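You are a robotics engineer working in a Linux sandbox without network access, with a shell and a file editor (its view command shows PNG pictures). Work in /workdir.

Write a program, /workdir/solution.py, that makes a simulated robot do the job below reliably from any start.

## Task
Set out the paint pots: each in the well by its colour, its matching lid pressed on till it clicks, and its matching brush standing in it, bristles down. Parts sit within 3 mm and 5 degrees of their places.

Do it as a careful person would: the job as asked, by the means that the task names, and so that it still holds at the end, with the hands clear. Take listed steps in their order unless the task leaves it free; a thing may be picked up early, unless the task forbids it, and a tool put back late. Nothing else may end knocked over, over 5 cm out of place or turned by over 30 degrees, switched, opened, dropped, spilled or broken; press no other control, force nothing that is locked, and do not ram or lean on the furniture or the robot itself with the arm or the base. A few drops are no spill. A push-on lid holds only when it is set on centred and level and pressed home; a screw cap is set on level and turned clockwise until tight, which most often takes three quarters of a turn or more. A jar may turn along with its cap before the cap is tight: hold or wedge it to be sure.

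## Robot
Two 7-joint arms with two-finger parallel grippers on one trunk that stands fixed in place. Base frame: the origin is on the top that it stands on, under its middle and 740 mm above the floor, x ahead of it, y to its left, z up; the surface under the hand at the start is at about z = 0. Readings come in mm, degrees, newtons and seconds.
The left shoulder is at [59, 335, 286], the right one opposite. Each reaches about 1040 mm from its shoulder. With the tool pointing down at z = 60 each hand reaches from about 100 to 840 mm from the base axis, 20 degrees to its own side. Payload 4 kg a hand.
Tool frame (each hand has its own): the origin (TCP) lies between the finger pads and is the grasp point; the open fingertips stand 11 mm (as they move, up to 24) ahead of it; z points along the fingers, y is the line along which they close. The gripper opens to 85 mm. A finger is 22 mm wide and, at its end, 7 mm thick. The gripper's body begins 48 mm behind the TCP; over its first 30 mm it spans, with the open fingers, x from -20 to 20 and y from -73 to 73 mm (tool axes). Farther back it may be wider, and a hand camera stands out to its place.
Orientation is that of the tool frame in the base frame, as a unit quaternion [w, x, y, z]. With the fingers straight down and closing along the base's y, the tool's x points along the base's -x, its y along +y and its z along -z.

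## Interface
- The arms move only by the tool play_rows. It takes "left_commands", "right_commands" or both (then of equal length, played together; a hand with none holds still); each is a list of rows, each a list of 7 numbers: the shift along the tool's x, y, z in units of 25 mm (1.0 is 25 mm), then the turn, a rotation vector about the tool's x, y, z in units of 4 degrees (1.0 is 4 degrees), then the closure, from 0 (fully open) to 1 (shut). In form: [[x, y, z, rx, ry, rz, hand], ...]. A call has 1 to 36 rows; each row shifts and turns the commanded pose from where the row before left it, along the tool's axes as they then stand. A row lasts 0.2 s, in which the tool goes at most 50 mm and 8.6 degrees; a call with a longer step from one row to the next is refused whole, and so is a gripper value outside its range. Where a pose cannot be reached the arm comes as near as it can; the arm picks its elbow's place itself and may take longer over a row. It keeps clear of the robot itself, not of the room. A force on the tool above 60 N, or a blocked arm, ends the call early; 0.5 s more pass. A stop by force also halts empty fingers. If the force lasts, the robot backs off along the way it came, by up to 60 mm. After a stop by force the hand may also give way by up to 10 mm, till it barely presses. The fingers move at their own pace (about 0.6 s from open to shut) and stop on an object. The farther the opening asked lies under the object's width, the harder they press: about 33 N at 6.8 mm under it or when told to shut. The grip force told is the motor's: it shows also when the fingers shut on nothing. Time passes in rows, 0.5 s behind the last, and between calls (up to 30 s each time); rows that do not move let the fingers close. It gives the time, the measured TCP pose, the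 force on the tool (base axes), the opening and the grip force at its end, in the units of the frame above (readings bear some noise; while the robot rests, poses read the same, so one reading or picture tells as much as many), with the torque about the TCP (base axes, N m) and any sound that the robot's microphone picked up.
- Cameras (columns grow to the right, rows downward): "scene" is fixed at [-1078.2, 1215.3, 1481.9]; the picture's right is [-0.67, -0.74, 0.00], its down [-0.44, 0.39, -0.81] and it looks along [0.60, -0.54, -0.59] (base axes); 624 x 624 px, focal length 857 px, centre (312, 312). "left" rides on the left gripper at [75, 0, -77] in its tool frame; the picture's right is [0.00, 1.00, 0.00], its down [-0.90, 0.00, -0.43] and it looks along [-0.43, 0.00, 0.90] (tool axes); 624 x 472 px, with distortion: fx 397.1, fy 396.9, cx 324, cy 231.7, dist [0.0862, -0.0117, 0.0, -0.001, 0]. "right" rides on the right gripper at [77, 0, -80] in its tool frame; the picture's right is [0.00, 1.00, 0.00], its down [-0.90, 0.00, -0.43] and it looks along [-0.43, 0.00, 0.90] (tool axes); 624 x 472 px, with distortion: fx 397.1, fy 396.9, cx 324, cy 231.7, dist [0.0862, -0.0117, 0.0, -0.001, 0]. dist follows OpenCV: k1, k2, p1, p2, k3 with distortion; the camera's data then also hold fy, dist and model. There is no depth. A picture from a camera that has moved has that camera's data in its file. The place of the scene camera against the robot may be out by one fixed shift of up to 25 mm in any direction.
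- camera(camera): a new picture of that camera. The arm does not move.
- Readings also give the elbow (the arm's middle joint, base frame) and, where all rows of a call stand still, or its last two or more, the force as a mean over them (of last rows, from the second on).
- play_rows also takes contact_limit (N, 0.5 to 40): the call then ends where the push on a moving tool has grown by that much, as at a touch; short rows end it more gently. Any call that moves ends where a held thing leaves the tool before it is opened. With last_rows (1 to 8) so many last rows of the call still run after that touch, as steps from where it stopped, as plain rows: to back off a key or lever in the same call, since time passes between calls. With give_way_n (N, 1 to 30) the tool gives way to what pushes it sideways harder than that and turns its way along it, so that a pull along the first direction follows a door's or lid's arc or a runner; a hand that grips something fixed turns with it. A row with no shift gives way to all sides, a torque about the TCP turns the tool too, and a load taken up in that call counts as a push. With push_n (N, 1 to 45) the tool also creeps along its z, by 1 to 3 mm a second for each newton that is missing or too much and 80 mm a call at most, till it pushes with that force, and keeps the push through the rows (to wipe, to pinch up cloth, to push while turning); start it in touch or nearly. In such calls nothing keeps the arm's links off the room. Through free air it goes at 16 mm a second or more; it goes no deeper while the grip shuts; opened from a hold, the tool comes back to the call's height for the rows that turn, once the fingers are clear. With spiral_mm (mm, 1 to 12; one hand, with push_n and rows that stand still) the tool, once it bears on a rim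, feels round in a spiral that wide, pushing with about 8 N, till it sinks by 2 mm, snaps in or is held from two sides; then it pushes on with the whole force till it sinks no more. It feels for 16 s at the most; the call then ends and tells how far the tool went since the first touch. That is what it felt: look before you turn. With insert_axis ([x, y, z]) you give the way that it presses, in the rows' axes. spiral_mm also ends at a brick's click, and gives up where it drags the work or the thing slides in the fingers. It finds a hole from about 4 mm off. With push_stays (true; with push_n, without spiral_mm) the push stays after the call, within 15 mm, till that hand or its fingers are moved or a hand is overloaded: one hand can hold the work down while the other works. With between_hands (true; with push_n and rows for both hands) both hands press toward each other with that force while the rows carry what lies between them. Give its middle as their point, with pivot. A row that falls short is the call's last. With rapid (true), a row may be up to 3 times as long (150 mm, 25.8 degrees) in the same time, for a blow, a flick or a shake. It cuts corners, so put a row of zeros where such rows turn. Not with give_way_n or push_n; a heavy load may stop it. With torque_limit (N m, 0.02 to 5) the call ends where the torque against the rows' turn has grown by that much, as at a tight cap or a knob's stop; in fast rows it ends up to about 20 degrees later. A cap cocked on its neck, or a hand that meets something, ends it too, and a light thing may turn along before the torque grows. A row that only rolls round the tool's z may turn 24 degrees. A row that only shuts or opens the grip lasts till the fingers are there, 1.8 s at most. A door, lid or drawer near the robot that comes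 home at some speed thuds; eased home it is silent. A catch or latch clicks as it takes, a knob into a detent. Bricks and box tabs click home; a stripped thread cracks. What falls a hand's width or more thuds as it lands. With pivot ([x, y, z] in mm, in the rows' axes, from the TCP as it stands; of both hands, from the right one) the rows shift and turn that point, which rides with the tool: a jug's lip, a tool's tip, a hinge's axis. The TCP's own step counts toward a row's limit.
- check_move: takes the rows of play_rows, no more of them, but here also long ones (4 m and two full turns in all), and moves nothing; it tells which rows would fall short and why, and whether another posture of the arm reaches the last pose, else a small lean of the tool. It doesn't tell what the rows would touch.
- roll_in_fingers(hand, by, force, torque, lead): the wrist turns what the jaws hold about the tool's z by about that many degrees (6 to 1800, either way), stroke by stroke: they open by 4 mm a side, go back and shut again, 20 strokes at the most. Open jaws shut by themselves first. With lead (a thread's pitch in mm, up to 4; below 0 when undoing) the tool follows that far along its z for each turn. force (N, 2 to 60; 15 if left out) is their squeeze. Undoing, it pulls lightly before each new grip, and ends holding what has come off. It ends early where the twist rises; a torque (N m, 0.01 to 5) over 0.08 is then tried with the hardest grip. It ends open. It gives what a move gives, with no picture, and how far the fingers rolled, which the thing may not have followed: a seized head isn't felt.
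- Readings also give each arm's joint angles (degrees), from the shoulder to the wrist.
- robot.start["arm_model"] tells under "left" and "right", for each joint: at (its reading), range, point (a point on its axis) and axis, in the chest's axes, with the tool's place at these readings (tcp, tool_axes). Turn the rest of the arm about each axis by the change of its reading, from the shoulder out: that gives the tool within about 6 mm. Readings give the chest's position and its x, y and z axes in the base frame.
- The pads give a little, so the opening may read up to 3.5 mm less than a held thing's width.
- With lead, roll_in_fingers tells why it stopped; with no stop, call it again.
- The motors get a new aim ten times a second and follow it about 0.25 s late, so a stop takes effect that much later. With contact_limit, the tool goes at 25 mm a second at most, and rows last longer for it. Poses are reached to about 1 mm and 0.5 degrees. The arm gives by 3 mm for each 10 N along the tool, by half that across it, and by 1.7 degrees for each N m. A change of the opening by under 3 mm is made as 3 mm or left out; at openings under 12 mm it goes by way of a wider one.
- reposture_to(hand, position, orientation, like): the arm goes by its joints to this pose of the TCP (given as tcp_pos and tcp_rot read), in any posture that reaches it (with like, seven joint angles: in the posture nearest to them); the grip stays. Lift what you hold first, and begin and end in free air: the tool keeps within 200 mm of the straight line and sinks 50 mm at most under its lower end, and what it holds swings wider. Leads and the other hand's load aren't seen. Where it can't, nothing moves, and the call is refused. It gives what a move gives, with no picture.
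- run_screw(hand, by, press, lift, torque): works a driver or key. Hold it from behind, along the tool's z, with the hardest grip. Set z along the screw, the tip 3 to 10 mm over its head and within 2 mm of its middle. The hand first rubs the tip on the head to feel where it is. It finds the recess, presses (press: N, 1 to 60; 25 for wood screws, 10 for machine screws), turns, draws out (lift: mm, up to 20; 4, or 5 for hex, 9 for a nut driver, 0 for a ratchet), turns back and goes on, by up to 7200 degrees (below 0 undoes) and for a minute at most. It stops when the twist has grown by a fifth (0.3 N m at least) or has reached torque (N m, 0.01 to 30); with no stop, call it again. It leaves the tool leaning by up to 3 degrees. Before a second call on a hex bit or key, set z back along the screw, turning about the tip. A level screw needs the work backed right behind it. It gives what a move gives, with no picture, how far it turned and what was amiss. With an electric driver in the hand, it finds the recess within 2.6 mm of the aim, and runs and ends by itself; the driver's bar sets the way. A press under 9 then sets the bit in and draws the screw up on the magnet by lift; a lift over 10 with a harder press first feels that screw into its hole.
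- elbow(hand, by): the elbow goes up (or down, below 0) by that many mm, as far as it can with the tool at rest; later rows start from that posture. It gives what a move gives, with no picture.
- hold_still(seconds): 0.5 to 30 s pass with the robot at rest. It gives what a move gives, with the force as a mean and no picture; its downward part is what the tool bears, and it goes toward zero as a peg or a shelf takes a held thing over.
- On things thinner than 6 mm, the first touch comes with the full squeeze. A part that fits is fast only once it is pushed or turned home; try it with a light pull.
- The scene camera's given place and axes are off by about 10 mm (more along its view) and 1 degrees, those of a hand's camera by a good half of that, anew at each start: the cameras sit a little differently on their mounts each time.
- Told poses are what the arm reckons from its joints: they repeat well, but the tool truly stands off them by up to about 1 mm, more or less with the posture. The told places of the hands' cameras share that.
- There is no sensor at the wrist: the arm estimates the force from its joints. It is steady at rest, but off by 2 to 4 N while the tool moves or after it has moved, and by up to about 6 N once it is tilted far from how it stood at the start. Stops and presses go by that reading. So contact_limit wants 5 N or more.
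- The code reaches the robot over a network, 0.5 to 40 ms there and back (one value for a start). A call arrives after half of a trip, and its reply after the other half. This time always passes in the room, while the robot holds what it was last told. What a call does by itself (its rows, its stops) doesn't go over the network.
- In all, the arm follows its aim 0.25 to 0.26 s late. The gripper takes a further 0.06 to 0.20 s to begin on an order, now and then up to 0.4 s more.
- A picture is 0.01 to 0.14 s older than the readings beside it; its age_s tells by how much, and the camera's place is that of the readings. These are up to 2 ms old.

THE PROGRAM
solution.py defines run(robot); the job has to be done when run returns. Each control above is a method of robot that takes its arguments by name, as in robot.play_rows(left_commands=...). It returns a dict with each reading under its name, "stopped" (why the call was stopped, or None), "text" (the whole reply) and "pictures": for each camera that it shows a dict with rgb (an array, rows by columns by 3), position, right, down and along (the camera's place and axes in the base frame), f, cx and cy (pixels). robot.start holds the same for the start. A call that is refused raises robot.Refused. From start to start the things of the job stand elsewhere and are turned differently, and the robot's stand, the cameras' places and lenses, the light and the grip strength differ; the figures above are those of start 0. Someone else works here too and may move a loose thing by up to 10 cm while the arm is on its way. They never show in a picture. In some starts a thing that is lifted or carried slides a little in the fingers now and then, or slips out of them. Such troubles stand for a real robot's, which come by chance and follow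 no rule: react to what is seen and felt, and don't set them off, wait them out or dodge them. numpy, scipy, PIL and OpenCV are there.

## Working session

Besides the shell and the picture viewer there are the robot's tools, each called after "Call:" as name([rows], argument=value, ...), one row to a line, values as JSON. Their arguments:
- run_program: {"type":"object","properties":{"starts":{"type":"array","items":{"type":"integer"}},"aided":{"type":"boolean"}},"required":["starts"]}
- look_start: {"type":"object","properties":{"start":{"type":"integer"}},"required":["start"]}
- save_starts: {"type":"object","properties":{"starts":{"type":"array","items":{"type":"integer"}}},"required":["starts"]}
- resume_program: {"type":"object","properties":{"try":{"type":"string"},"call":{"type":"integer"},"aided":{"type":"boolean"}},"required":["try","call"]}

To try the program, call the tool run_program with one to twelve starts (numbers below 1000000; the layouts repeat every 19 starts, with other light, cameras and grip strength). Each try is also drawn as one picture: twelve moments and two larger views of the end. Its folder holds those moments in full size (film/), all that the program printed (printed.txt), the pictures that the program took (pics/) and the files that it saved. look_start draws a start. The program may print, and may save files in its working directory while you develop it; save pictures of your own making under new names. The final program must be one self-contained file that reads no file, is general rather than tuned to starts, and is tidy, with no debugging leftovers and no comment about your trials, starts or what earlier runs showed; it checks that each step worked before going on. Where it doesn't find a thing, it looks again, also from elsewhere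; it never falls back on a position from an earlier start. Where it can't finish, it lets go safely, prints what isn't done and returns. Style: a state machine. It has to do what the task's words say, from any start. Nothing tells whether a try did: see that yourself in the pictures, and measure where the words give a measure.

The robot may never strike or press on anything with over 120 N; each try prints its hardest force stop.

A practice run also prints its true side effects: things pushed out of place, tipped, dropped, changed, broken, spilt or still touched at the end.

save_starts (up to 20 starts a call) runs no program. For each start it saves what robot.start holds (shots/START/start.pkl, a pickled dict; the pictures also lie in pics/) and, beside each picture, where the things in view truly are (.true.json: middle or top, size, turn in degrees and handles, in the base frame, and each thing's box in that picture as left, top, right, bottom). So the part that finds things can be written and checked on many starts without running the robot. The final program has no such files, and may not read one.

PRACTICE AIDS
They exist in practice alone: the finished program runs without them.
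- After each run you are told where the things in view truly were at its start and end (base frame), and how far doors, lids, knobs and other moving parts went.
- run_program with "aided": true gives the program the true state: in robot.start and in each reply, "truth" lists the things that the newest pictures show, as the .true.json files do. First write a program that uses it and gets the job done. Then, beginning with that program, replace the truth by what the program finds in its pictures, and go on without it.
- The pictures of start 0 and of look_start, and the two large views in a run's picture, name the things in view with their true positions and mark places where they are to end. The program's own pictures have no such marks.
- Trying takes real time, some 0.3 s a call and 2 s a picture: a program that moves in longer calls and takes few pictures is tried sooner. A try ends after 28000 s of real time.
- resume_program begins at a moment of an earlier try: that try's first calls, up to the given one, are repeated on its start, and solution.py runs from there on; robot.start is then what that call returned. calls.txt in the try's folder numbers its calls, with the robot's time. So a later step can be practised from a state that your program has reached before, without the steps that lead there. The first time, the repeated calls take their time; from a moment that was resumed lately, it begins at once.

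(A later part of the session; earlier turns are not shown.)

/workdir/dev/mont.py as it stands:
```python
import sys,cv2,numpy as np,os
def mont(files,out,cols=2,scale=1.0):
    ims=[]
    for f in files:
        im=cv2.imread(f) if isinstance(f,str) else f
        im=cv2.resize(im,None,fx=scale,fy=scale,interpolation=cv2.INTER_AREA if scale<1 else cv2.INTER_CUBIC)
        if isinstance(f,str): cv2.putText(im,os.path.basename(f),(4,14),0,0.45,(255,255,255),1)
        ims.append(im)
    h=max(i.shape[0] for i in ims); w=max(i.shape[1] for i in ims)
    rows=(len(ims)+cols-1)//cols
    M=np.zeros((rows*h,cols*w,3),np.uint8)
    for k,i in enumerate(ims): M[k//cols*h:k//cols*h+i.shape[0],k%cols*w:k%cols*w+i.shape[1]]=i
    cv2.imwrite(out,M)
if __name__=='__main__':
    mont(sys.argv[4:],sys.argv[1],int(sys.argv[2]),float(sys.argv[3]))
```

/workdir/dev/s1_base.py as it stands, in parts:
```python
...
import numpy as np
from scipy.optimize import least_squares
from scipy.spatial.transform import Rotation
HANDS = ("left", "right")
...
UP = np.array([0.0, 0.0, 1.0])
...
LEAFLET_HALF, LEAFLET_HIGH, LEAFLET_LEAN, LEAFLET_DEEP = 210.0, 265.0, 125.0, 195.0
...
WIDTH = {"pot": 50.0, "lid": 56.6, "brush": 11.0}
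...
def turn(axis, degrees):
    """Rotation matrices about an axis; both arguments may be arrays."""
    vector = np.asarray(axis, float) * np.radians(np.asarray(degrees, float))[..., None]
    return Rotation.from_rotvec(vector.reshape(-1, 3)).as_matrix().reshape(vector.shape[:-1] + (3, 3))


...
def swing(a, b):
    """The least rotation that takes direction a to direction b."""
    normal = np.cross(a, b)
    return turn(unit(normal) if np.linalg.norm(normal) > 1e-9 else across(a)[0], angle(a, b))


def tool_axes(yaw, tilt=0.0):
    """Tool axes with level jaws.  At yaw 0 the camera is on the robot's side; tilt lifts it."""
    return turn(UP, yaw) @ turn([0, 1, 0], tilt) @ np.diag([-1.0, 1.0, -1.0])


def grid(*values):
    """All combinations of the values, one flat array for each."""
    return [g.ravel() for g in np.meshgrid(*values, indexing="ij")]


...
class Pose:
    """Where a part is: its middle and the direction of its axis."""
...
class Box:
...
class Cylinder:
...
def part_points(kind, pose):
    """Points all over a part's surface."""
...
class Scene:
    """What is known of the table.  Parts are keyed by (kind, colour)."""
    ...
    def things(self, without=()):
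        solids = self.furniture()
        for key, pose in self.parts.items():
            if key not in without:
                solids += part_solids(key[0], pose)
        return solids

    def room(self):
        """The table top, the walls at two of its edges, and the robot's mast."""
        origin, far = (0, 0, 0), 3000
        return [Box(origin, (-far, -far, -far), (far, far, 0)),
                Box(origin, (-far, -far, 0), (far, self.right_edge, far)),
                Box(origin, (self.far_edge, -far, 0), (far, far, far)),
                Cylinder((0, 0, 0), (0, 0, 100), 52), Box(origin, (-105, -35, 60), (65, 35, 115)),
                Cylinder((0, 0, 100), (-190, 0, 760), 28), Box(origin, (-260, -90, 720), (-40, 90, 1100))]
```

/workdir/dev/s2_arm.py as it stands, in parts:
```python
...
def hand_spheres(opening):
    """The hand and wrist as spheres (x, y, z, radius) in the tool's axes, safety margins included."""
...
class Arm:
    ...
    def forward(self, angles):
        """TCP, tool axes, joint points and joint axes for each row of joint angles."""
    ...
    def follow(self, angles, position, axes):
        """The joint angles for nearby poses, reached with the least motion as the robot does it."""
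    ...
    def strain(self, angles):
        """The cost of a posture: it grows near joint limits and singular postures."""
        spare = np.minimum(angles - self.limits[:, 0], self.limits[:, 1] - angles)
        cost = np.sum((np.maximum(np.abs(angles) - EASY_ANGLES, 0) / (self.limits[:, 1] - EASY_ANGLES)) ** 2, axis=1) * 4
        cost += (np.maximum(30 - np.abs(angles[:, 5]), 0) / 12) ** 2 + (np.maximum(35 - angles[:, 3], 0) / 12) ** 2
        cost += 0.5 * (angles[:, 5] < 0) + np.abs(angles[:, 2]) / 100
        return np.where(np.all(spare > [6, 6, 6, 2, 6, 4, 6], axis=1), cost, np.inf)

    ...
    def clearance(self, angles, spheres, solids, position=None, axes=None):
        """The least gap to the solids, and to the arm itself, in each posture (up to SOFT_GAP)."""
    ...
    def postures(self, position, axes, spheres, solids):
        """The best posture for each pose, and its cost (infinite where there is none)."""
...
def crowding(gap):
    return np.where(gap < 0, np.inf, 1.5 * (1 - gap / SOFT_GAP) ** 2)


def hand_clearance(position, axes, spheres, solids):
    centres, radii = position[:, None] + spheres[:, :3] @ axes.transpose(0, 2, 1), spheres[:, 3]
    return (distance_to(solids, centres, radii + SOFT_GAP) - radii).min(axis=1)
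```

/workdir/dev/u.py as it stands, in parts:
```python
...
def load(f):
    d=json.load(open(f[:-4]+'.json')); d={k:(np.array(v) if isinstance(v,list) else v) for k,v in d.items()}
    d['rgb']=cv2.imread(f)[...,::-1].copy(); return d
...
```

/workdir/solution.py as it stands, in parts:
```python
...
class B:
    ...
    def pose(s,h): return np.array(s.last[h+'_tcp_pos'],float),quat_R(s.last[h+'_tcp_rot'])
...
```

View /workdir/v/a.png

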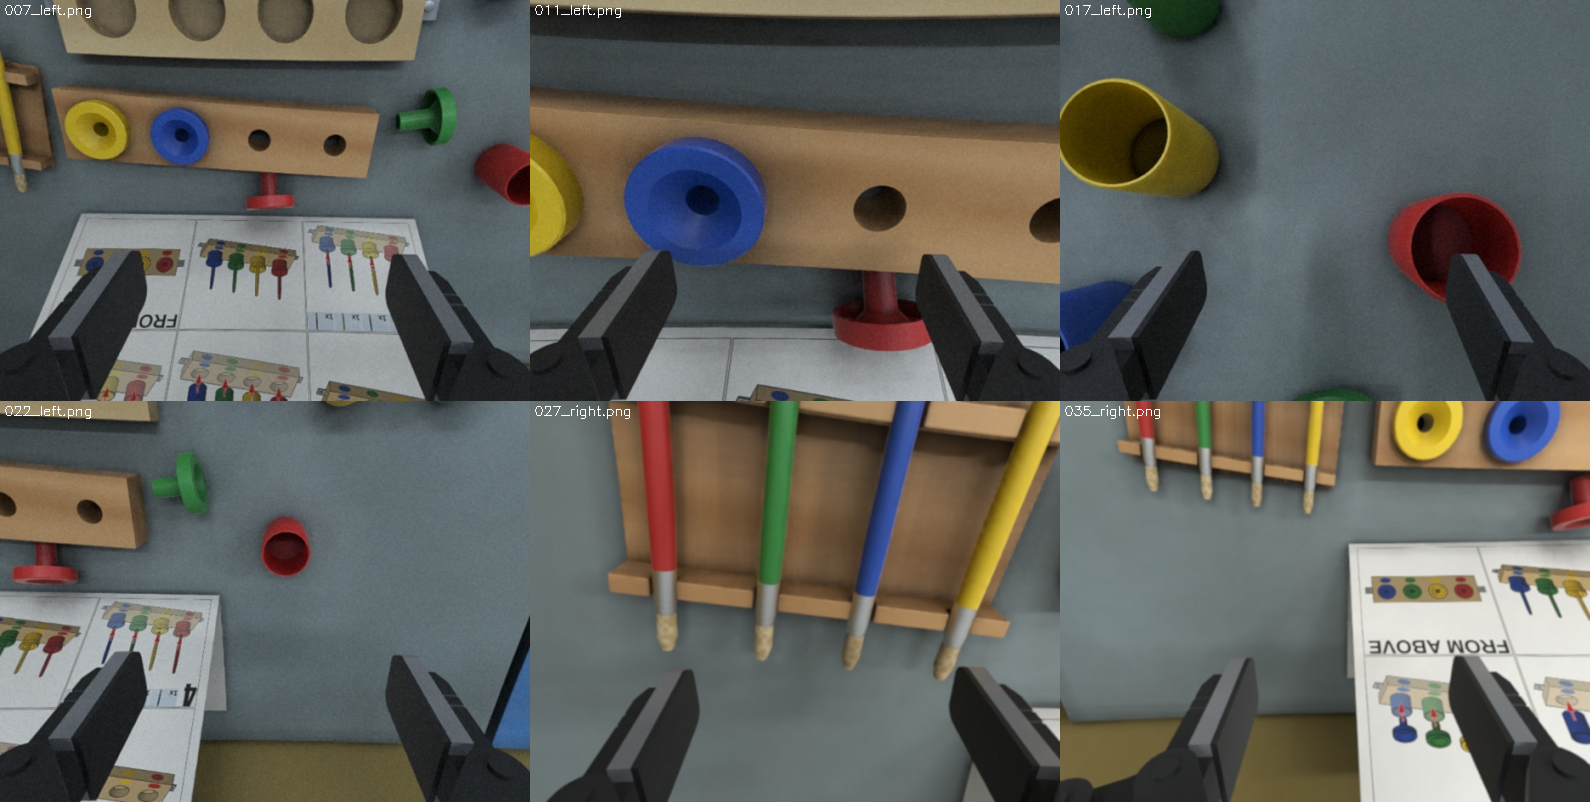

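View /workdir/v/b.png

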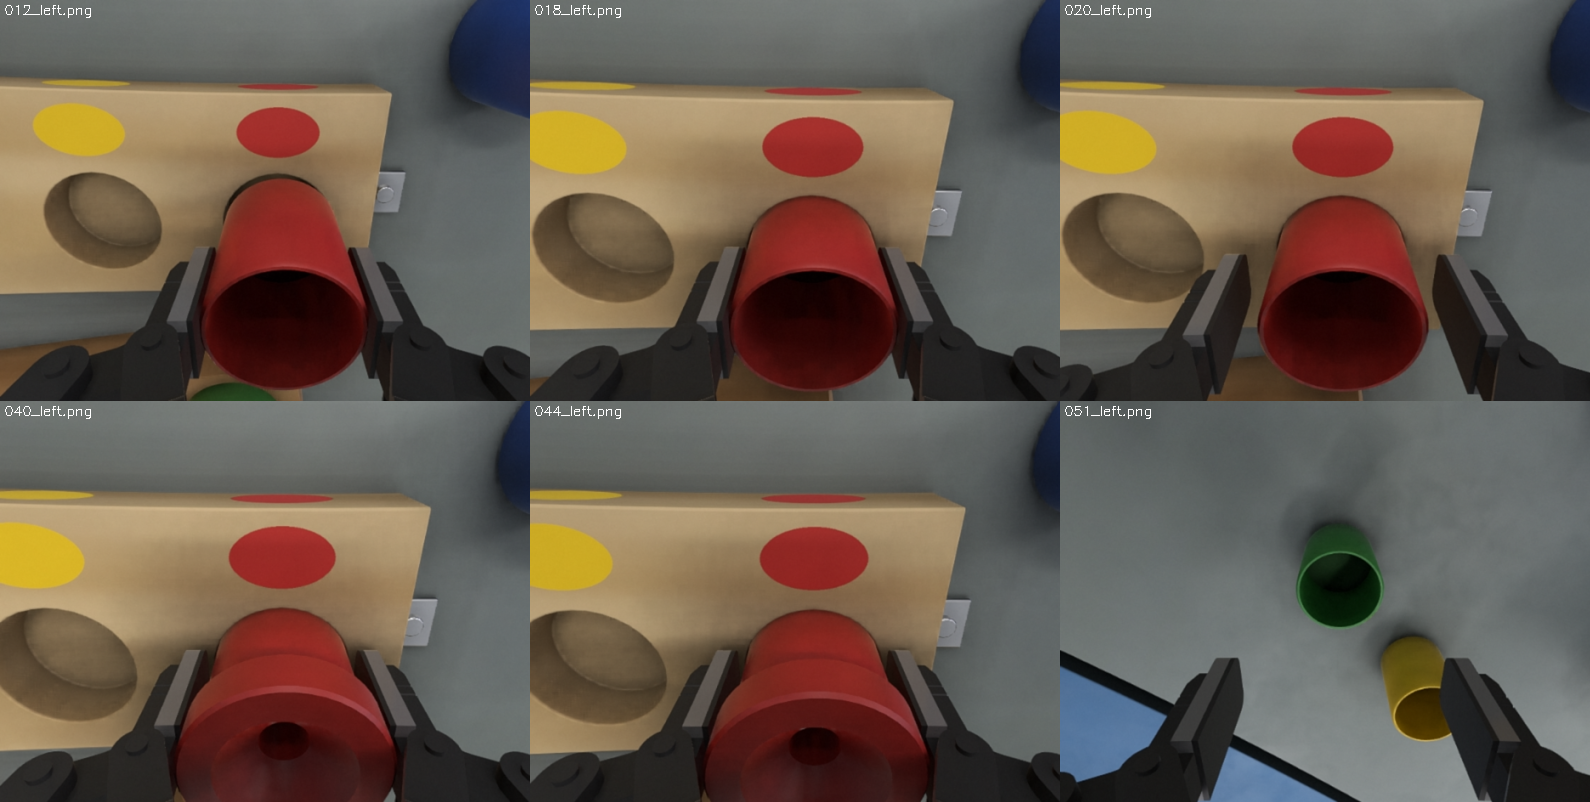

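```bash
cd /workdir; cat > dev/s3_plan.py <<'E'
# ---------------------------------------------------------------- planning of grasps, views and paths

TRAVEL_HEIGHT = 80.0        # hand and load stay above this between their errands
BACK_OFF = 45.0             # the straight way along the fingers to and from a grasp
CAMERA_LEAN = 25.5          # how far a hand's camera looks toward the fingers

# How each part may be held: the leans of the fingers against its axis, then the places along that
# axis and the depths in the fingers, each with its cost, and the opening on the way to it.
HOLDS = {
    "pot": (np.arange(-90, 91, 15), [(20, 0, 0.0), (20, -6, 0.3), (8, -6, 1.0)], 74.0),
    "lid": (np.arange(-135, 136, 15), [(16, -4, 0.0), (16, -9, 0.2), (16, -13, 0.4)], 76.0),
    "brush": (np.arange(-105, 106, 15), [(22, -11, 0.0), (22, -20, 1.0), (62, -11, 0.6)], 32.0),
}
LEAN_COST = {"pot": 1 / 20, "lid": 1 / 15, "brush": 1 / 45}


@dataclass
class Reach:
    """A pose of the TCP at a part, with the posture for it and the free pose above it."""
    position: np.ndarray
    axes: np.ndarray
    angles: np.ndarray
    hover: np.ndarray
    hover_angles: np.ndarray
    cost: float


@dataclass
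class Plan:
    hand: str
    held: Pose          # the part in the tool's axes
    pick: Reach
    target: Pose
    cost: float


def load_spheres(kind, held):
    points = part_points(kind, held)
    return np.c_[points, np.full(len(points), 1.5)]


def rise_needed(position, axes, spheres):
    """How far each pose has to be raised to bring all spheres to the travel height."""
    lowest = (position[:, None, 2] + axes[:, 2] @ spheres[:, :3].T - spheres[:, 3]).min(axis=1)
    return np.maximum(TRAVEL_HEIGHT + SOFT_GAP - lowest, 0)


def reaches(arm, kind, held, pose, solids, spins=np.arange(0.0, 360.0, 10.0)):
    """All ways, cheapest first, in which an arm can hold a part that is at pose and leave it there."""
    lean = np.degrees(np.arctan2(held.axis[0], -held.axis[2]))
    level = tool_axes(spins, lean)
    axes = swing(UP, pose.axis) @ level @ swing(held.axis, level[0, 2])
    position = pose.centre - axes @ held.centre
    opened, shut = hand_spheres(HOLDS[kind][2]), hand_spheres(WIDTH[kind])
    loaded = np.vstack([shut, load_spheres(kind, held)])
    gap = hand_clearance(position, axes, np.vstack([opened, shut]), solids)
    keep = (gap > 0) & (axes[:, 2, 2] < 0.3)
    if not keep.any():
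        return []
    position, axes, gap = position[keep], axes[keep], gap[keep]
    back = position - BACK_OFF * axes[:, :, 2]
    hover = back + np.outer(rise_needed(back, axes, opened), UP)
    lifted = position + np.outer(rise_needed(position, axes, loaded), UP)
    for a, b, spheres in ((position, back, opened), (back, hover, opened), (position, lifted, shut)):
        for share in (0.25, 0.5, 0.75, 1.0):
            gap = np.minimum(gap, hand_clearance(a + share * (b - a), axes, spheres, solids))
    keep = gap > 0
    if not keep.any():
        return []
    position, axes, gap, hover, lifted = position[keep], axes[keep], gap[keep], hover[keep], lifted[keep]
    body = opened[opened[:, 2] < -60]
    angles, cost = arm.postures(position, axes, body, solids)
    keep = np.isfinite(cost)
    if not keep.any():
        return []
    position, axes, hover, lifted, angles = position[keep], axes[keep], hover[keep], lifted[keep], angles[keep]
    cost = cost[keep] + crowding(gap[keep])
    for place in (lifted, hover):
        above = arm.follow(arm.follow(angles, (position + place) / 2, axes), place, axes)
        cost = cost + 0.3 * (arm.strain(above) + crowding(arm.clearance(above, body, solids)))
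    return [Reach(position[k], axes[k], angles[k], hover[k], above[k], cost[k])
            for k in np.argsort(cost) if np.isfinite(cost[k])]


def effort(a, b):
    """The cost of going from one posture to another."""
    return np.abs(a - b).max(axis=-1) / 150


def plan_move(arms, obstacles, kind, pose, target, limit=np.inf):
    """The cheapest grasp, by either arm, that takes a part from pose to target (None if there is none)."""
    leans, holds, _ = HOLDS[kind]
    choices = sorted((abs(lean) * LEAN_COST[kind] + extra, lean, along, depth)
                     for lean in leans for along, depth, extra in holds)
    best = None
    for base, lean, along, depth in choices:
        axis = tool_axes(0.0, lean)[2]
        held = Pose(-along * axis - depth * UP, axis)
        for hand, arm in arms.items():
            picks = reaches(arm, kind, held, pose, obstacles[hand]) if base < limit else []
            if not picks or base + picks[0].cost > limit:
                continue
            for place in reaches(arm, kind, held, target, obstacles[hand]):
                for pick in picks:
                    cost = base + pick.cost + place.cost + effort(pick.angles, place.angles)
                    if cost < limit:
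                        best, limit = Plan(hand, held, pick, target, cost), cost
    return best


def viewpoints(arm, target, distance, solids, slants=(-15, 0, 12, 25, 38)):
    """Postures in which the hand's camera looks at a point: angles, view directions and costs."""
    yaw, slant = grid(np.arange(0.0, 360.0, 15.0), np.array(slants, float))
    axes = tool_axes(yaw, CAMERA_LEAN + 6 - slant)
    direction = axes @ tool_axes(0.0, CAMERA_LEAN + 6)[2] * -1
    position = target - distance * direction - axes @ CAMERA_PLACE
    angles, cost = arm.postures(position, axes, hand_spheres(FULL_OPENING), solids)
    keep = np.isfinite(cost)
    return angles[keep], direction[keep], yaw[keep], cost[keep]


def find_path(arm, start, goal, spheres, solids, rng):
    """Postures that lead from start to goal, in straight lines in joint space (None if none is found)."""
    need = min(8.0, arm.clearance(np.array([start, goal]), spheres, solids).min() - 1.0)

    def free(a, b):
        coarse = np.linspace(a, b, 9)
        tcp, tool, points, _ = arm.forward(coarse)
        marks = np.stack([tcp + 100 * tool[:, :, k] for k in range(3)] + [points[:, 3], points[:, 5]])
        count = int(np.linalg.norm(np.diff(marks, axis=1), axis=2).sum(axis=1).max() / 10) + 2
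        return all(arm.clearance(q, spheres, solids).min() >= need for q in (coarse, np.linspace(a, b, count)))

    if free(start, goal):
        return [goal]
    nodes = [np.array([start, goal])]
    tcp, tool, _, _ = arm.forward(nodes[0])
    for height in range(40, 281, 40):
        nodes.append(arm.follow(nodes[-1], tcp + height * UP, tool))
    for spread in (6, 15, 30, 50):
        ends = np.vstack(nodes[:8])
        mix = rng.random((60, 1))
        nodes.append(mix * ends[0::2][rng.integers(8, size=60)] + (1 - mix) * ends[1::2][rng.integers(8, size=60)]
                     + rng.normal(0, spread, (60, 7)))
    nodes = np.vstack(nodes + [STOWED])
    good = (arm.clearance(nodes, spheres, solids) >= need) & np.isfinite(arm.strain(nodes))
    good[:2] = True
    nodes = nodes[good]
    tcp = arm.forward(nodes)[0]
    length = (np.linalg.norm(nodes[:, None] - nodes, axis=2) + np.linalg.norm(tcp[:, None] - tcp, axis=2) / 5 + 15)
    checked = set()
    for _ in range(400):
        total, previous = dijkstra(length, indices=1, return_predecessors=True)
        if not np.isfinite(total[0]):
            break
        route = [0]
        while route[-1] != 1:
            route.append(previous[route[-1]])
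        for a, b in zip(route, route[1:]):
            if (a, b) not in checked and not free(nodes[a], nodes[b]):
                length[a, b] = length[b, a] = 0
                break
            checked.add((a, b))
        else:
            return list(nodes[route[1:]])
    return None
E
cat > dev/build.sh <<'E'
#!/bin/bash
# usage: build.sh [extra dev files appended]
cd /workdir
python3 - "$@" <<'P'
import sys,glob
fs=sorted(glob.glob('dev/s[0-9]_*.py'))+sys.argv[1:]
open('solution.py','w').write('\n\n\n'.join(open(f).read().strip('\n') for f in fs)+'\n')
open('dev/lib.py','w').write('\n\n\n'.join(open(f).read().strip('\n') for f in sorted(glob.glob('dev/s[0-9]_*.py')))+'\n')
P
python3 -c "import ast;ast.parse(open('/workdir/solution.py').read())"; wc -l solution.py
E
chmod +x dev/build.sh
sed -i 's/^from scipy.optimize import least_squares/from scipy.optimize import least_squares\nfrom scipy.sparse.csgraph import dijkstra/' dev/s1_base.py
python3 - <<'E'
import pickle
s=pickle.load(open('/workdir/shots/0/start.pkl','rb'))
print(s.keys()); print({k:(v if k!='rgb' else v.shape) for k,v in s['pictures']['left'].items()}); print(s['arm_model']['left']['range'])
E
cat dev/kin1.py | tail -12; cat runs/005_start16/calls.txt | head -20
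```

```text
dict_keys(['stopped', 'text', 'clock', 'left_tcp_pos', 'left_tcp_rot', 'left_ft_force', 'left_wrist_torque', 'left_gripper_width', 'left_grip_force', 'left_joint angles', 'left_elbow', 'right_tcp_pos', 'right_tcp_rot', 'right_ft_force', 'right_wrist_torque', 'right_gripper_width', 'right_grip_force', 'right_joint angles', 'right_elbow', 'chest position', 'chest axes', 'pictures', 'arm_model'])
{'position': array([356.7, 158.6, 400.2]), 'right': array([ 0.0019,  1.    , -0.0014]), 'down': array([ 0.9022, -0.0012,  0.4313]), 'along': array([ 0.4313, -0.0021, -0.9022]), 'f': 397.1, 'cx': 324.0, 'cy': 231.7, 'fy': 396.9, 'dist': array([ 0.0862, -0.0117,  0.    , -0.001 ,  0.    ]), 'model': 'radial', 'age_s': 0.025, 'rgb': (472, 624, 3)}
[[-175.0, 175.0], [-126.0, 126.0], [-175.0, 175.0], [2.0, 145.0], [-175.0, 175.0], [-117.0, 117.0], [-175.0, 175.0]]
def rp(b,h,p,R,sw=0):
    p=np.array(p,float); q=srs(h,p,R,sw)
    try:
        b.last=b.r.reposture_to(hand=h,position=[float(v) for v in p],orientation=R_quat(R),like=[float(v) for v in q])
    except b.r.Refused as e:
        print('REFUSED',h,p,np.round(q),e); return False
    p1,R1=b.pose(h)
    print(h,'rp',p,'err',np.round(p1-p,1),np.round(np.degrees(Rot.from_matrix(R1@R.T).as_rotvec()),2),b.last['stopped'],'like',np.round(q),'q',b.last[h+'_joint angles'],'t',b.last['clock'])
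    return True
def view(target,yaw,tilt,dist):
    R=tool_R(yaw,tilt); ax=R@np.array([-0.25,0,0.968]); c=np.array(target)-dist*ax
    return c-R@np.array([75,0,-77.]),R
1 11.4 s reposture_to
2 13.8 s play_rows
3 13.8 s camera
4 15.0 s play_rows
5 16.3 s play_rows
6 16.3 s camera
7 17.6 s play_rows
8 20.1 s play_rows
9 21.2 s play_rows
10 21.2 s camera
11 23.8 s play_rows
12 23.8 s camera
13 29.4 s play_rows
14 29.4 s camera
15 30.4 s play_rows
16 30.4 s camera
17 31.6 s play_rows
18 33.3 s play_rows
19 34.4 s play_rows
20 35.4 s play_rows
```

```bash
cd /workdir; python3 - <<'E'
s=open('dev/s3_plan.py').read()
s=s.replace("CAMERA_LEAN = 25.5          # how far a hand's camera looks toward the fingers","SIGHT_LEAN = 19.5           # the lean, against the fingers, of the camera's best line of sight")
s=s.replace("axes = tool_axes(yaw, CAMERA_LEAN + 6 - slant)","axes = tool_axes(yaw, SIGHT_LEAN - slant)")
s=s.replace("direction = axes @ tool_axes(0.0, CAMERA_LEAN + 6)[2] * -1","direction = -axes @ tool_axes(0.0, SIGHT_LEAN)[2]")
open('dev/s3_plan.py','w').write(s)
E
cat > dev/s5_body.py <<'E'
# ---------------------------------------------------------------- the robot

class Setback(Exception):
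    """A step did not go as planned; the state machine looks again and starts the step anew."""


class Body:
    """The robot's readings, and its moves, which are checked against what is known of the scene."""

    def __init__(self, robot, scene):
        self.robot, self.scene = robot, scene
        self.readings = dict(robot.start)
        self.arms = {hand: Arm(robot.start, hand) for hand in HANDS}
        self.aim = {hand: FULL_OPENING for hand in HANDS}       # the opening that was last asked for
        self.load = {hand: None for hand in HANDS}              # (key, pose in the tool's axes)
        self.rng = np.random.default_rng(0)

    def call(self, control, **arguments):
        try:
            self.readings.update(getattr(self.robot, control)(**arguments))
        except self.robot.Refused as refusal:
            raise Setback(f"{control} was refused: {refusal}") from refusal

    def pose(self, hand):
        w, x, y, z = self.readings[hand + "_tcp_rot"]
        return np.array(self.readings[hand + "_tcp_pos"], float), Rotation.from_quat([x, y, z, w]).as_matrix()

    def angles(self, hand):
        return np.array(self.readings[hand + "_joint angles"], float)

    def opening(self, hand):
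        return self.readings[hand + "_gripper_width"]

    def force(self, hand):
        return np.array(self.readings[hand + "_ft_force"], float)

    def heard_click(self):
        return any(sound in self.readings["text"] for sound in ("snap", "click"))

    def other_arm(self, hand):
        other = other_hand(hand)
        return self.arms[other].solids(self.angles(other))

    def obstacles(self, hand):
        """Everything that a travelling hand has to keep clear of."""
        carried = [self.load[hand][0]] if self.load[hand] else []
        return self.scene.room(TRAVEL_HEIGHT) + self.scene.things(without=carried) + self.other_arm(hand)

    def rows(self, hand, rows, **options):
        """Plays rows of (shift, turn) in mm and degrees.  Tells whether they ran to their end."""
        commands = [[*map(float, np.r_[row[:3] / 25, row[3:] / 4]), 1 - self.aim[hand] / FULL_OPENING] for row in rows]
        self.call("play_rows", **{hand + "_commands": commands}, **options)
        return not self.readings["stopped"]

    def grip(self, hand, opening):
        self.aim[hand] = opening
        self.rows(hand, np.zeros((1, 6)))

    def slide(self, hand, position, axes=None, step=15.0, **options):
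        """Moves the TCP in a straight line."""
        here, now = self.pose(hand)
        twist = np.zeros(3) if axes is None else Rotation.from_matrix(now.T @ axes).as_rotvec(degrees=True)
        count = int(min(max(np.linalg.norm(position - here) / step, np.linalg.norm(twist) / 4), 35)) + 1
        frames = now @ turn(twist, np.arange(count) / count)
        return self.rows(hand, np.c_[(position - here) @ frames, np.tile(twist, (count, 1))] / count, **options)

    def travel(self, hand, goal, position=None, axes=None):
        """Takes an arm to a posture along a free path; position and axes fix its last pose exactly."""
        arm, now = self.arms[hand], self.angles(hand)
        spheres = hand_spheres(self.opening(hand))
        if self.load[hand]:
            spheres = np.vstack([spheres, load_spheres(self.load[hand][0][0], self.load[hand][1])])
        path = find_path(arm, now, goal, spheres, self.obstacles(hand), self.rng)
        if path is None:
            raise Setback(f"no free path for the {hand} arm")
        stops = [stop for a, b in zip([now] + path, path) for stop in short_legs(arm, a, b)]
        tcp, tool, _, _ = arm.forward(np.array(stops))
        if position is not None:
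            tcp[-1], tool[-1] = position, axes
        for stop, place, frame in zip(stops, tcp, tool):
            x, y, z, w = Rotation.from_matrix(frame).as_quat().tolist()
            self.call("reposture_to", hand=hand, position=place.tolist(), orientation=[w, x, y, z], like=stop.tolist())
            if self.readings["stopped"]:
                raise Setback(f"the {hand} arm was stopped: {self.readings['stopped']}")

    def stow(self, hand):
        if np.abs(self.angles(hand) - STOWED).max() > 5:
            self.travel(hand, STOWED)


def other_hand(hand):
    return HANDS[1 - HANDS.index(hand)]
E
cat >> dev/s3_plan.py <<'E'


def short_legs(arm, start, goal):
    """Cuts a line in joint space into legs along which the TCP hardly strays from a straight line."""
    tcp = arm.forward(np.linspace(start, goal, 9))[0]
    strays = np.linalg.norm(tcp - np.linspace(tcp[0], tcp[-1], 9), axis=1).max()
    if strays < 120 and tcp[:, 2].min() > tcp[[0, -1], 2].min() - 30 and np.abs(goal - start).max() < 150:
        return [goal]
    middle = (start + goal) / 2
    return short_legs(arm, start, middle) + short_legs(arm, middle, goal)
E
python3 - <<'E'
s=open('/workdir/dev/s1_base.py').read()
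a=s.index("    def room(self):")
s=s[:a]+'''    def room(self, floor=0.0):
        """The table (up to the height floor), the walls at two of its edges, and the robot's mast."""
        origin, far = (0, 0, 0), 3000
        solids = [Box(origin, (-far, -far, -far), (far, far, floor)),
                  Box(origin, (-far, -far, 0), (far, self.right_edge, far)),
                  Box(origin, (self.far_edge, -far, 0), (far, far, far)),
                  Cylinder((0, 0, 0), (0, 0, 100), 52), Box(origin, (-105, -35, 60), (65, 35, 115)),
                  Cylinder((0, 0, 100), (-190, 0, 760), 28), Box(origin, (-260, -90, 720), (-40, 90, 1100))]
        if self.leaflet is None:
            solids.append(Box(origin, (440, -far, 0), (far, far, LEAFLET_HIGH + 10)))
        return solids
'''
open('/workdir/dev/s1_base.py','w').write(s)
E
cat > dev/c1.py <<'E'
import pickle
def run(robot):
    scene=Scene(); b=Body(robot,scene); shots=[]
    def pic(h,tag):
        b.call('hold_still',seconds=0.5)
        p=robot.camera(camera=h)['pictures'][h]
        shots.append(dict(tag=tag,hand=h,shot=p,pose=b.pose(h),opening=b.opening(h)))
    def look(h,t,d,tag,yaw=None,slants=(0,12,25)):
        q,di,yw,c=viewpoints(b.arms[h],np.array(t,float),d,b.obstacles(h),slants)
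        if not len(q): print('no view',h,t); return
        c=c+effort(q,b.angles(h))*2+(90-np.degrees(np.arcsin(-di[:,2])))/20
        if yaw is not None: c=c+np.abs((yw-yaw+180)%360-180)/8
        k=c.argmin(); b.travel(h,q[k]); pic(h,tag)
        print(h,tag,t,yw[k],np.round(b.angles(h)-q[k],1),np.round(b.pose(h)[0]-b.arms[h].forward(q[k][None])[0][0],1),round(c[k],1),b.readings['clock'])
    for h in HANDS:
        p,R=b.pose(h); b.slide(h,np.r_[p[:2],360.0],step=30)
    p=b.pose('right')[0]
    scene.right_edge=min(scene.right_edge,p[1]-90,b.readings['right_elbow'][1]-80)
    b.stow('right'); scene.right_edge=-480
    for h,s in (('left',1),('right',-1)):
        b.stow(other_hand(h))
        look(h,(290,0,28),430,'tray',yaw=s*30)
        look(h,(290,0,28),380,'tray',yaw=s*90)
        look(h,(290,0,28),340,'tray',yaw=s*165)
        look(h,(290,0,28),340,'tray',yaw=-s*120)
        for t in ((110,130),(210,400),(430,330),(520,60),(700,300)):
            look(h,(t[0],s*t[1],0),480,'survey',slants=(0,12,25,38))
    pickle.dump(shots,open('shots.pkl','wb'))
E
dev/build.sh dev/c1.py
cat > dev/fake.py <<'E'
import pickle,numpy as np,sys
sys.path.insert(0,'/workdir'); sys.path.insert(0,'/workdir/dev')
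import importlib,solution as S
from scipy.spatial.transform import Rotation
class Fake:
    class Refused(Exception): pass
    def __init__(s,n):
        s.start=pickle.load(open(f'/workdir/shots/{n}/start.pkl','rb')); s.st=dict(s.start); s.arms={h:S.Arm(s.start,h) for h in S.HANDS}
    def set(s,h,q):
        p,R,pts,_=s.arms[h].forward(q[None]); x,y,z,w=Rotation.from_matrix(R[0]).as_quat()
        s.st.update({h+'_tcp_pos':p[0],h+'_tcp_rot':[w,x,y,z],h+'_joint angles':q,h+'_elbow':pts[0,3]})
    def reposture_to(s,hand,position,orientation,like):
        s.st['clock']+=np.abs(np.array(like)-s.st[hand+'_joint angles']).max()/20+.5; s.set(hand,np.array(like)); return s.st
    def play_rows(s,**k):
        for h in S.HANDS:
            for r in k.get(h+'_commands',[]):
                q=np.array(s.st[h+'_joint angles'])[None]; p,R,_,_=s.arms[h].forward(q)
                s.set(h,s.arms[h].follow(q,p+R[0]@np.array(r[:3])*25,R@S.turn(r[3:6],4.0))[0])
        return s.st
    def hold_still(s,seconds): return s.st
    def camera(s,camera): return s.start
if __name__=='__main__':
    import os,time; os.chdir('/tmp')
    for n in sys.argv[1:]:
        t=time.time(); S.run(Fake(int(n))); print('cpu',time.time()-t)
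E
python3 dev/fake.py 0 6
```

```text
677 solution.py
left tray (290, 0, 28) 210.0 [0. 0. 0. 0. 0. 0. 0.] [0. 0. 0.] nan 17.67208077470805
left tray (290, 0, 28) 210.0 [0. 0. 0. 0. 0. 0. 0.] [0. 0. 0.] nan 18.58909409547975
left tray (290, 0, 28) 210.0 [0. 0. 0. 0. 0. 0. 0.] [0. 0. 0.] nan 19.418973159246406
left tray (290, 0, 28) 210.0 [0. 0. 0. 0. 0. 0. 0.] [0. 0. 0.] nan 19.918973159246406
left survey (110, 130, 0) 285.0 [0. 0. 0. 0. 0. 0. 0.] [0. 0. 0.] nan 26.323579207726567
left survey (210, 400, 0) 210.0 [0. 0. 0. 0. 0. 0. 0.] [0. 0. 0.] nan 32.352445528749456
left survey (430, 330, 0) 210.0 [0. 0. 0. 0. 0. 0. 0.] [0. 0. 0.] nan 34.555547642137036
left survey (520, 60, 0) 210.0 [0. 0. 0. 0. 0. 0. 0.] [0. 0. 0.] nan 36.87317018252434
left survey (700, 300, 0) 315.0 [0. 0. 0. 0. 0. 0. 0.] [0. 0. 0.] 2.0 40.08327474139317
right tray (290, 0, 28) 210.0 [0. 0. 0. 0. 0. 0. 0.] [0. 0. 0.] nan 59.067280108410436
right tray (290, 0, 28) 210.0 [0. 0. 0. 0. 0. 0. 0.] [0. 0. 0.] nan 60.033640263497645
right tray (290, 0, 28) 210.0 [0. 0. 0. 0. 0. 0. 0.] [0. 0. 0.] nan 60.92271134417469
right tray (290, 0, 28) 210.0 [0. 0. 0. 0. 0. 0. 0.] [0. 0. 0.] nan 61.42271134417469
right survey (110, -130, 0) 285.0 [0. 0. 0. 0. 0. 0. 0.] [0. 0. 0.] nan 69.21812888925919
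right survey (210, -400, 0) 210.0 [0. 0. 0. 0. 0. 0. 0.] [0. 0. 0.] 1.1 71.40794049989236
right survey (430, -330, 0) 210.0 [0. 0. 0. 0. 0. 0. 0.] [0. 0. 0.] nan 72.71565999039129
right survey (520, -60, 0) 210.0 [0. 0. 0. 0. 0. 0. 0.] [0. 0. 0.] nan 75.75968292443076
right survey (700, -300, 0) 315.0 [0. 0. 0. 0. 0. 0. 0.] [0. 0. 0.] 2.9 82.35374775959068
cpu 0.5430688858032227
left tray (290, 0, 28) 210.0 [0. 0. 0. 0. 0. 0. 0.] [0. 0. 0.] nan 25.346657816802463
left tray (290, 0, 28) 210.0 [0. 0. 0. 0. 0. 0. 0.] [0. 0. 0.] nan 26.26375150414752
left tray (290, 0, 28) 210.0 [0. 0. 0. 0. 0. 0. 0.] [0. 0. 0.] nan 27.093700982820284
left tray (290, 0, 28) 210.0 [0. 0. 0. 0. 0. 0. 0.] [0. 0. 0.] nan 27.593700982820284
left survey (110, 130, 0) 285.0 [0. 0. 0. 0. 0. 0. 0.] [0. 0. 0.] nan 33.99795102170017
left survey (210, 400, 0) 210.0 [0. 0. 0. 0. 0. 0. 0.] [0. 0. 0.] nan 40.04034602083209
left survey (430, 330, 0) 210.0 [0. 0. 0. 0. 0. 0. 0.] [0. 0. 0.] nan 42.24324163380702
left survey (520, 60, 0) 210.0 [0. 0. 0. 0. 0. 0. 0.] [0. 0. 0.] nan 44.560527961044954
left survey (700, 300, 0) 315.0 [0. 0. 0. 0. 0. 0. 0.] [0. 0. 0.] 2.0 47.770236226407924
right tray (290, 0, 28) 210.0 [0. 0. 0. 0. 0. 0. 0.] [0. 0. 0.] nan 66.75332078310973
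right tray (290, 0, 28) 210.0 [0. 0. 0. 0. 0. 0. 0.] [0. 0. 0.] nan 67.71953523863333
right tray (290, 0, 28) 210.0 [0. 0. 0. 0. 0. 0. 0.] [0. 0. 0.] nan 68.60846360986409
right tray (290, 0, 28) 210.0 [0. 0. 0. 0. 0. 0. 0.] [0. 0. 0.] nan 69.10846360986409
right survey (110, -130, 0) 285.0 [0. 0. 0. 0. 0. 0. 0.] [0. 0. 0.] nan 76.90210163614137
right survey (210, -400, 0) 210.0 [0. 0. 0. 0. 0. 0. 0.] [0. 0. 0.] 1.1 79.08988747072709
right survey (430, -330, 0) 210.0 [0. 0. 0. 0. 0. 0. 0.] [0. 0. 0.] nan 80.39778494688117
right survey (520, -60, 0) 210.0 [0. 0. 0. 0. 0. 0. 0.] [0. 0. 0.] nan 83.4405770374441
right survey (700, -300, 0) 315.0 [0. 0. 0. 0. 0. 0. 0.] [0. 0. 0.] 2.9 90.03453806560282
cpu 0.5015261173248291/workdir/solution.py:660: RuntimeWarning: invalid value encountered in arcsin
  c=c+effort(q,b.angles(h))*2+(90-np.degrees(np.arcsin(-di[:,2])))/20
```

```bash
cd /workdir; sed -i 's|(90-np.degrees(np.arcsin(-di\[:,2\])))/20|angle(di,-UP)/20|' dev/c1.py; dev/build.sh dev/c1.py; python3 dev/fake.py 0
```

```text
677 solution.py
left tray (290, 0, 28) 30.0 [0. 0. 0. 0. 0. 0. 0.] [0. 0. 0.] 0.7 7.2283321391852144
left tray (290, 0, 28) 90.0 [0. 0. 0. 0. 0. 0. 0.] [0. 0. 0.] 0.7 10.52104162659193
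left tray (290, 0, 28) 165.0 [0. 0. 0. 0. 0. 0. 0.] [0. 0. 0.] 1.7 17.470091072316805
left tray (290, 0, 28) 240.0 [0. 0. 0. 0. 0. 0. 0.] [0. 0. 0.] 0.9 21.213870709423805
left survey (110, 130, 0) 165.0 [0. 0. 0. 0. 0. 0. 0.] [0. 0. 0.] 0.7 25.190446588903388
left survey (210, 400, 0) 225.0 [0. 0. 0. 0. 0. 0. 0.] [0. 0. 0.] 1.1 29.783195544073223
left survey (430, 330, 0) 210.0 [0. 0. 0. 0. 0. 0. 0.] [0. 0. 0.] 0.4 31.79962417680594
left survey (520, 60, 0) 180.0 [0. 0. 0. 0. 0. 0. 0.] [0. 0. 0.] 0.3 33.489235442514385
left survey (700, 300, 0) 300.0 [0. 0. 0. 0. 0. 0. 0.] [0. 0. 0.] 2.3 37.356030599376446
right tray (290, 0, 28) 330.0 [0. 0. 0. 0. 0. 0. 0.] [0. 0. 0.] 0.5 50.89083002171957
right tray (290, 0, 28) 270.0 [0. 0. 0. 0. 0. 0. 0.] [0. 0. 0.] 0.7 54.18319154547381
right tray (290, 0, 28) 195.0 [0. 0. 0. 0. 0. 0. 0.] [0. 0. 0.] 1.7 61.13140205368585
right tray (290, 0, 28) 120.0 [0. 0. 0. 0. 0. 0. 0.] [0. 0. 0.] 0.9 64.8759130596411
right survey (110, -130, 0) 120.0 [0. 0. 0. 0. 0. 0. 0.] [0. 0. 0.] 1.5 66.57897318361702
right survey (210, -400, 0) 75.0 [0. 0. 0. 0. 0. 0. 0.] [0. 0. 0.] 1.0 70.72178936323517
right survey (430, -330, 0) 105.0 [0. 0. 0. 0. 0. 0. 0.] [0. 0. 0.] 0.3 72.51610824955264
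right survey (520, -60, 0) 150.0 [0. 0. 0. 0. 0. 0. 0.] [0. 0. 0.] 0.3 74.16121705062294
right survey (700, -300, 0) 30.0 [0. 0. 0. 0. 0. 0. 0.] [0. 0. 0.] 2.4 78.06584910558402
cpu 0.3454406261444092
```

Call:
run_program(starts=[0,7], aided=true)

```text
start 0: the program ran to its end; ended at 103 s after 60 calls; force stops 0; side effects: none; picture: runs/007_start0/film.png
truly, at the start (base frame, mm): red paint pot middle [365.0, 172.0, 30.0], turned -107.0 degrees; red chubby brush middle [229.0, -446.0, 24.0], turned -100.0 degrees; yellow paint pot middle [427.0, 354.0, 30.0], turned -87.0 degrees; yellow chubby brush middle [255.0, -298.0, 24.0], turned -100.0 degrees; green paint pot middle [357.0, 431.0, 30.0], turned 91.0 degrees; green chubby brush middle [238.0, -397.0, 24.0], turned -100.0 degrees; blue paint pot middle [66.0, 212.0, 30.0], turned 81.0 degrees; blue chubby brush middle [246.0, -349.0, 24.0], turned -100.0 degrees; red funnel lid middle [406.0, 33.0, 28.0], turned 12.0 degrees; yellow funnel lid middle [405.0, -207.0, 28.0], turned 158.0 degrees; green funnel lid middle [308.0, 290.0, 23.0], turned -109.0 degrees; blue funnel lid middle [359.0, -114.0, 29.0], turned -90.0 degrees; leaflet middle [606.0, 51.0, 133.0], turned -88.0 degrees; lid block middle [360.0, -74.0, 19.0], turned -90.0 degrees; brush rest middle [242.0, -373.0, 13.0], turned -100.0 degrees
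truly, at the end (base frame, mm): red paint pot middle [365.0, 172.0, 30.0], turned -107.0 degrees; red chubby brush middle [229.0, -446.0, 24.0], turned -100.0 degrees; yellow paint pot middle [427.0, 354.0, 30.0], turned -87.0 degrees; yellow chubby brush middle [255.0, -298.0, 24.0], turned -100.0 degrees; green paint pot middle [357.0, 431.0, 30.0], turned 91.0 degrees; green chubby brush middle [238.0, -397.0, 24.0], turned -100.0 degrees; blue paint pot middle [66.0, 212.0, 30.0], turned 81.0 degrees; blue chubby brush middle [246.0, -349.0, 24.0], turned -100.0 degrees; red funnel lid middle [406.0, 33.0, 28.0], turned 12.0 degrees; yellow funnel lid middle [405.0, -207.0, 28.0], turned 158.0 degrees; green funnel lid middle [308.0, 290.0, 23.0], turned -109.0 degrees; blue funnel lid middle [359.0, -114.0, 29.0], turned -90.0 degrees
left tray (290, 0, 28) 30.0 [-1.8  0.3 -2.7 -0.3  0.9 -0.1 -0.9] [ 0.1 -0.3  0.2] 0.7 9.6
left tray (290, 0, 28) 90.0 [-0.   0.1 -0.  -0.  -0.1  0.1  0.3] [-0.3 -0.   0.4] 0.7 14.2
left tray (290, 0, 28) 165.0 [-3.2  0.  -3.4  0.   0.2 -0.1 -0.1] [-0.2  0.5 -0. ] 1.7 22.4
left tray (290, 0, 28) 240.0 [ 0.7 -0.1  1.2  0.1 -0.4 -0.2  0.3] [0.3 0.2 0. ] 0.9 27.5
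left survey (110, 130, 0) 165.0 [-4.5  0.1 -2.9 -0.2 -0.7 -0.5  1.6] [-0.1 -0.1  0.1] 0.6 32.4
left survey (210, 400, 0) 225.0 [-1.2  0.2  0.  -0.1 -0.3 -0.4  1.4] [ 0.3 -0.1 -0.4] 1.0 37.6
left survey (430, 330, 0) 210.0 [-1.3  0.1 -1.3  0.   0.1 -0.1 -0.2] [-0.   0.1 -0. ] 0.4 40.9
left survey (520, 60, 0) 180.0 [-0.8  0.  -0.7 -0.1 -0.1  0.2 -0.1] [-0.1  1.2  0.7] 0.3 44.5
left survey (700, 300, 0) 300.0 [ 0.9 -0.3  2.4  0.5 -1.7 -0.3  0.9] [ 0.2 -0.  -0.1] 2.3 50.4
right tray (290, 0, 28) 330.0 [-2.7  0.  -4.  -0.1  1.3 -0.5 -1.3] [0.4 0.2 0.3] 0.5 65.6
right tray (290, 0, 28) 270.0 [-1.2 -0.1 -1.1  0.2 -0.2 -0.2  0.3] [-0.1  0.1 -0.4] 0.7 70.2
right tray (290, 0, 28) 195.0 [-4.6  0.2 -5.2 -0.2  0.8  0.2 -0.9] [-0.3 -0.2 -0.1] 1.7 78.5
right tray (290, 0, 28) 120.0 [ 1.2 -0.2  1.7  0.3 -0.5 -0.4  0.4] [-0.4 -0.4 -0. ] 0.9 83.5
right survey (110, -130, 0) 120.0 [-6.4  0.1 -6.6 -0.1  0.1 -0.1 -0.3] [ 0.6 -0.1 -0.2] 1.5 86.4
right survey (210, -400, 0) 75.0 [-1.7 -0.1 -1.2 -0.1 -0.2 -0.1  0.3] [-0.1  0.2  0.1] 0.9 91.5
right survey (430, -330, 0) 105.0 [-1.3  0.1 -1.5 -0.1  0.2  0.1 -0.1] [0.1 0.3 0.1] 0.3 94.6
right survey (520, -60, 0) 150.0 [ 0.3 -0.1  0.3  0.1  0.  -0.1 -0.3] [-0.1 -0.2 -0.4] 0.3 97.7
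right survey (700, -300, 0) 30.0 [-0.1 -0.1 -0.2 -0.   0.2 -0.  -0.3] [-0.1  0.   0.3] 2.4 103.0

start 7: the program ran to its end; ended at 114 s after 61 calls; force stops 0; side effects: none; picture: runs/007_start7/film.png
truly, at the start (base frame, mm): red paint pot middle [337.0, 322.0, 30.0], turned -26.0 degrees; red chubby brush middle [294.0, -372.0, 24.0], turned -92.0 degrees; yellow paint pot middle [417.0, 476.0, 30.0], turned -34.0 degrees; yellow chubby brush middle [300.0, -222.0, 24.0], turned -92.0 degrees; green paint pot middle [153.0, 365.0, 30.0], turned 5.0 degrees; green chubby brush middle [296.0, -322.0, 24.0], turned -92.0 degrees; blue paint pot middle [161.0, 210.0, 30.0], turned 9.0 degrees; blue chubby brush middle [298.0, -274.0, 24.0], turned -92.0 degrees; red funnel lid middle [401.0, 134.0, 29.0], turned -83.0 degrees; yellow funnel lid middle [413.0, -94.0, 20.0], turned 147.0 degrees; green funnel lid middle [391.0, 213.0, 29.0], turned -83.0 degrees; blue funnel lid middle [476.0, 3.0, 20.0], turned 133.0 degrees; leaflet middle [637.0, 28.0, 133.0], turned -92.0 degrees; lid block middle [405.0, 94.0, 19.0], turned -83.0 degrees; brush rest middle [297.0, -298.0, 13.0], turned -92.0 degrees
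truly, at the end (base frame, mm): red paint pot middle [337.0, 322.0, 30.0], turned -26.0 degrees; red chubby brush middle [294.0, -372.0, 24.0], turned -92.0 degrees; yellow paint pot middle [417.0, 476.0, 30.0], turned -34.0 degrees; yellow chubby brush middle [300.0, -222.0, 24.0], turned -92.0 degrees; green paint pot middle [153.0, 365.0, 30.0], turned 5.0 degrees; blue paint pot middle [161.0, 210.0, 30.0], turned 9.0 degrees; blue chubby brush middle [298.0, -274.0, 24.0], turned -92.0 degrees; red funnel lid middle [401.0, 134.0, 29.0], turned -83.0 degrees; yellow funnel lid middle [413.0, -94.0, 20.0], turned 147.0 degrees; green funnel lid middle [391.0, 213.0, 29.0], turned -83.0 degrees; blue funnel lid middle [476.0, 3.0, 20.0], turned 133.0 degrees
left tray (290, 0, 28) 30.0 [-2.3  0.2 -3.4 -0.3  0.9 -0.1 -0.9] [ 0.2 -0.1  0.3] 3.6 21.4
left tray (290, 0, 28) 90.0 [-0.5 -0.1 -0.6  0.1 -0.  -0.2  0.3] [ 0.2 -0.1 -0.3] 0.7 26.0
left tray (290, 0, 28) 165.0 [-4.8  0.2 -5.  -0.2  0.2  0.4  0.1] [-0.1  0.3 -0. ] 1.7 34.2
left tray (290, 0, 28) 240.0 [ 0.5 -0.1  0.7  0.1 -0.1 -0.1  0.2] [0.  0.2 0.6] 0.9 39.2
left survey (110, 130, 0) 165.0 [-6.2  0.1 -3.8 -0.2 -1.  -0.8  2.4] [ 0.1 -0.4 -0.2] 0.6 44.1
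left survey (210, 400, 0) 225.0 [-1.2  0.2  0.  -0.1 -0.3 -0.3  1.1] [ 0.1  0.1 -0.2] 1.0 49.2
left survey (430, 330, 0) 210.0 [ 0.1  0.1  0.  -0.1  0.2  0.2 -0.1] [0.2 0.  0.4] 0.4 52.5
left survey (520, 60, 0) 180.0 [-1.  -0.  -1.1  0.1  0.3  0.1 -0.4] [-0.3  0.7 -0. ] 0.3 56.1
left survey (700, 300, 0) 300.0 [ 0.7  0.2  1.9 -0.3 -1.3  0.4  0.6] [-0.2 -0.4 -0.1] 2.3 62.0
right tray (290, 0, 28) 330.0 [-2.   0.2 -2.8 -0.2  0.7 -0.1 -0.6] [-0.   0.1  0.1] 0.5 76.9
right tray (290, 0, 28) 270.0 [ 0.1  0.  -0.2 -0.   0.3 -0.  -0.4] [-0.1  0.2 -0.3] 0.7 81.4
right tray (290, 0, 28) 195.0 [-1.7  0.1 -2.3  0.   0.7  0.1 -1.1] [-0.5  0.2 -0. ] 1.7 89.7
right tray (290, 0, 28) 120.0 [ 0.9 -0.   1.4  0.1 -0.4 -0.1  0.2] [ 0.4 -0.3 -0.1] 0.9 94.6
right survey (110, -130, 0) 120.0 [-6.7  0.2 -7.  -0.2  0.2  0.  -0.4] [ 0.5 -0.1 -0.1] 1.5 97.5
right survey (210, -400, 0) 75.0 [-2.3 -0.1 -1.4 -0.2 -0.5 -0.2  1. ] [-0.2  0.1  0.2] 0.9 102.5
right survey (430, -330, 0) 105.0 [-1.7  0.1 -2.  -0.   0.2  0.1 -0.5] [-0.2 -0.4  0.1] 0.3 105.6
right survey (520, -60, 0) 150.0 [-0.6 -0.  -1.   0.2  0.4 -0.2 -0.5] [ 0.1  0.3 -0. ] 0.3 108.6
right survey (700, -300, 0) 30.0 [ 0.6 -0.1  1.1  0.1 -0.6 -0.1  0.4] [ 0.3  0.  -0.1] 2.4 113.8
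```

```bash
cd /workdir; python3 dev/mont.py v/a.png 5 0.5 $(ls runs/007_start7/pics/*.png | tail -18)
```

```text
(no output)
```

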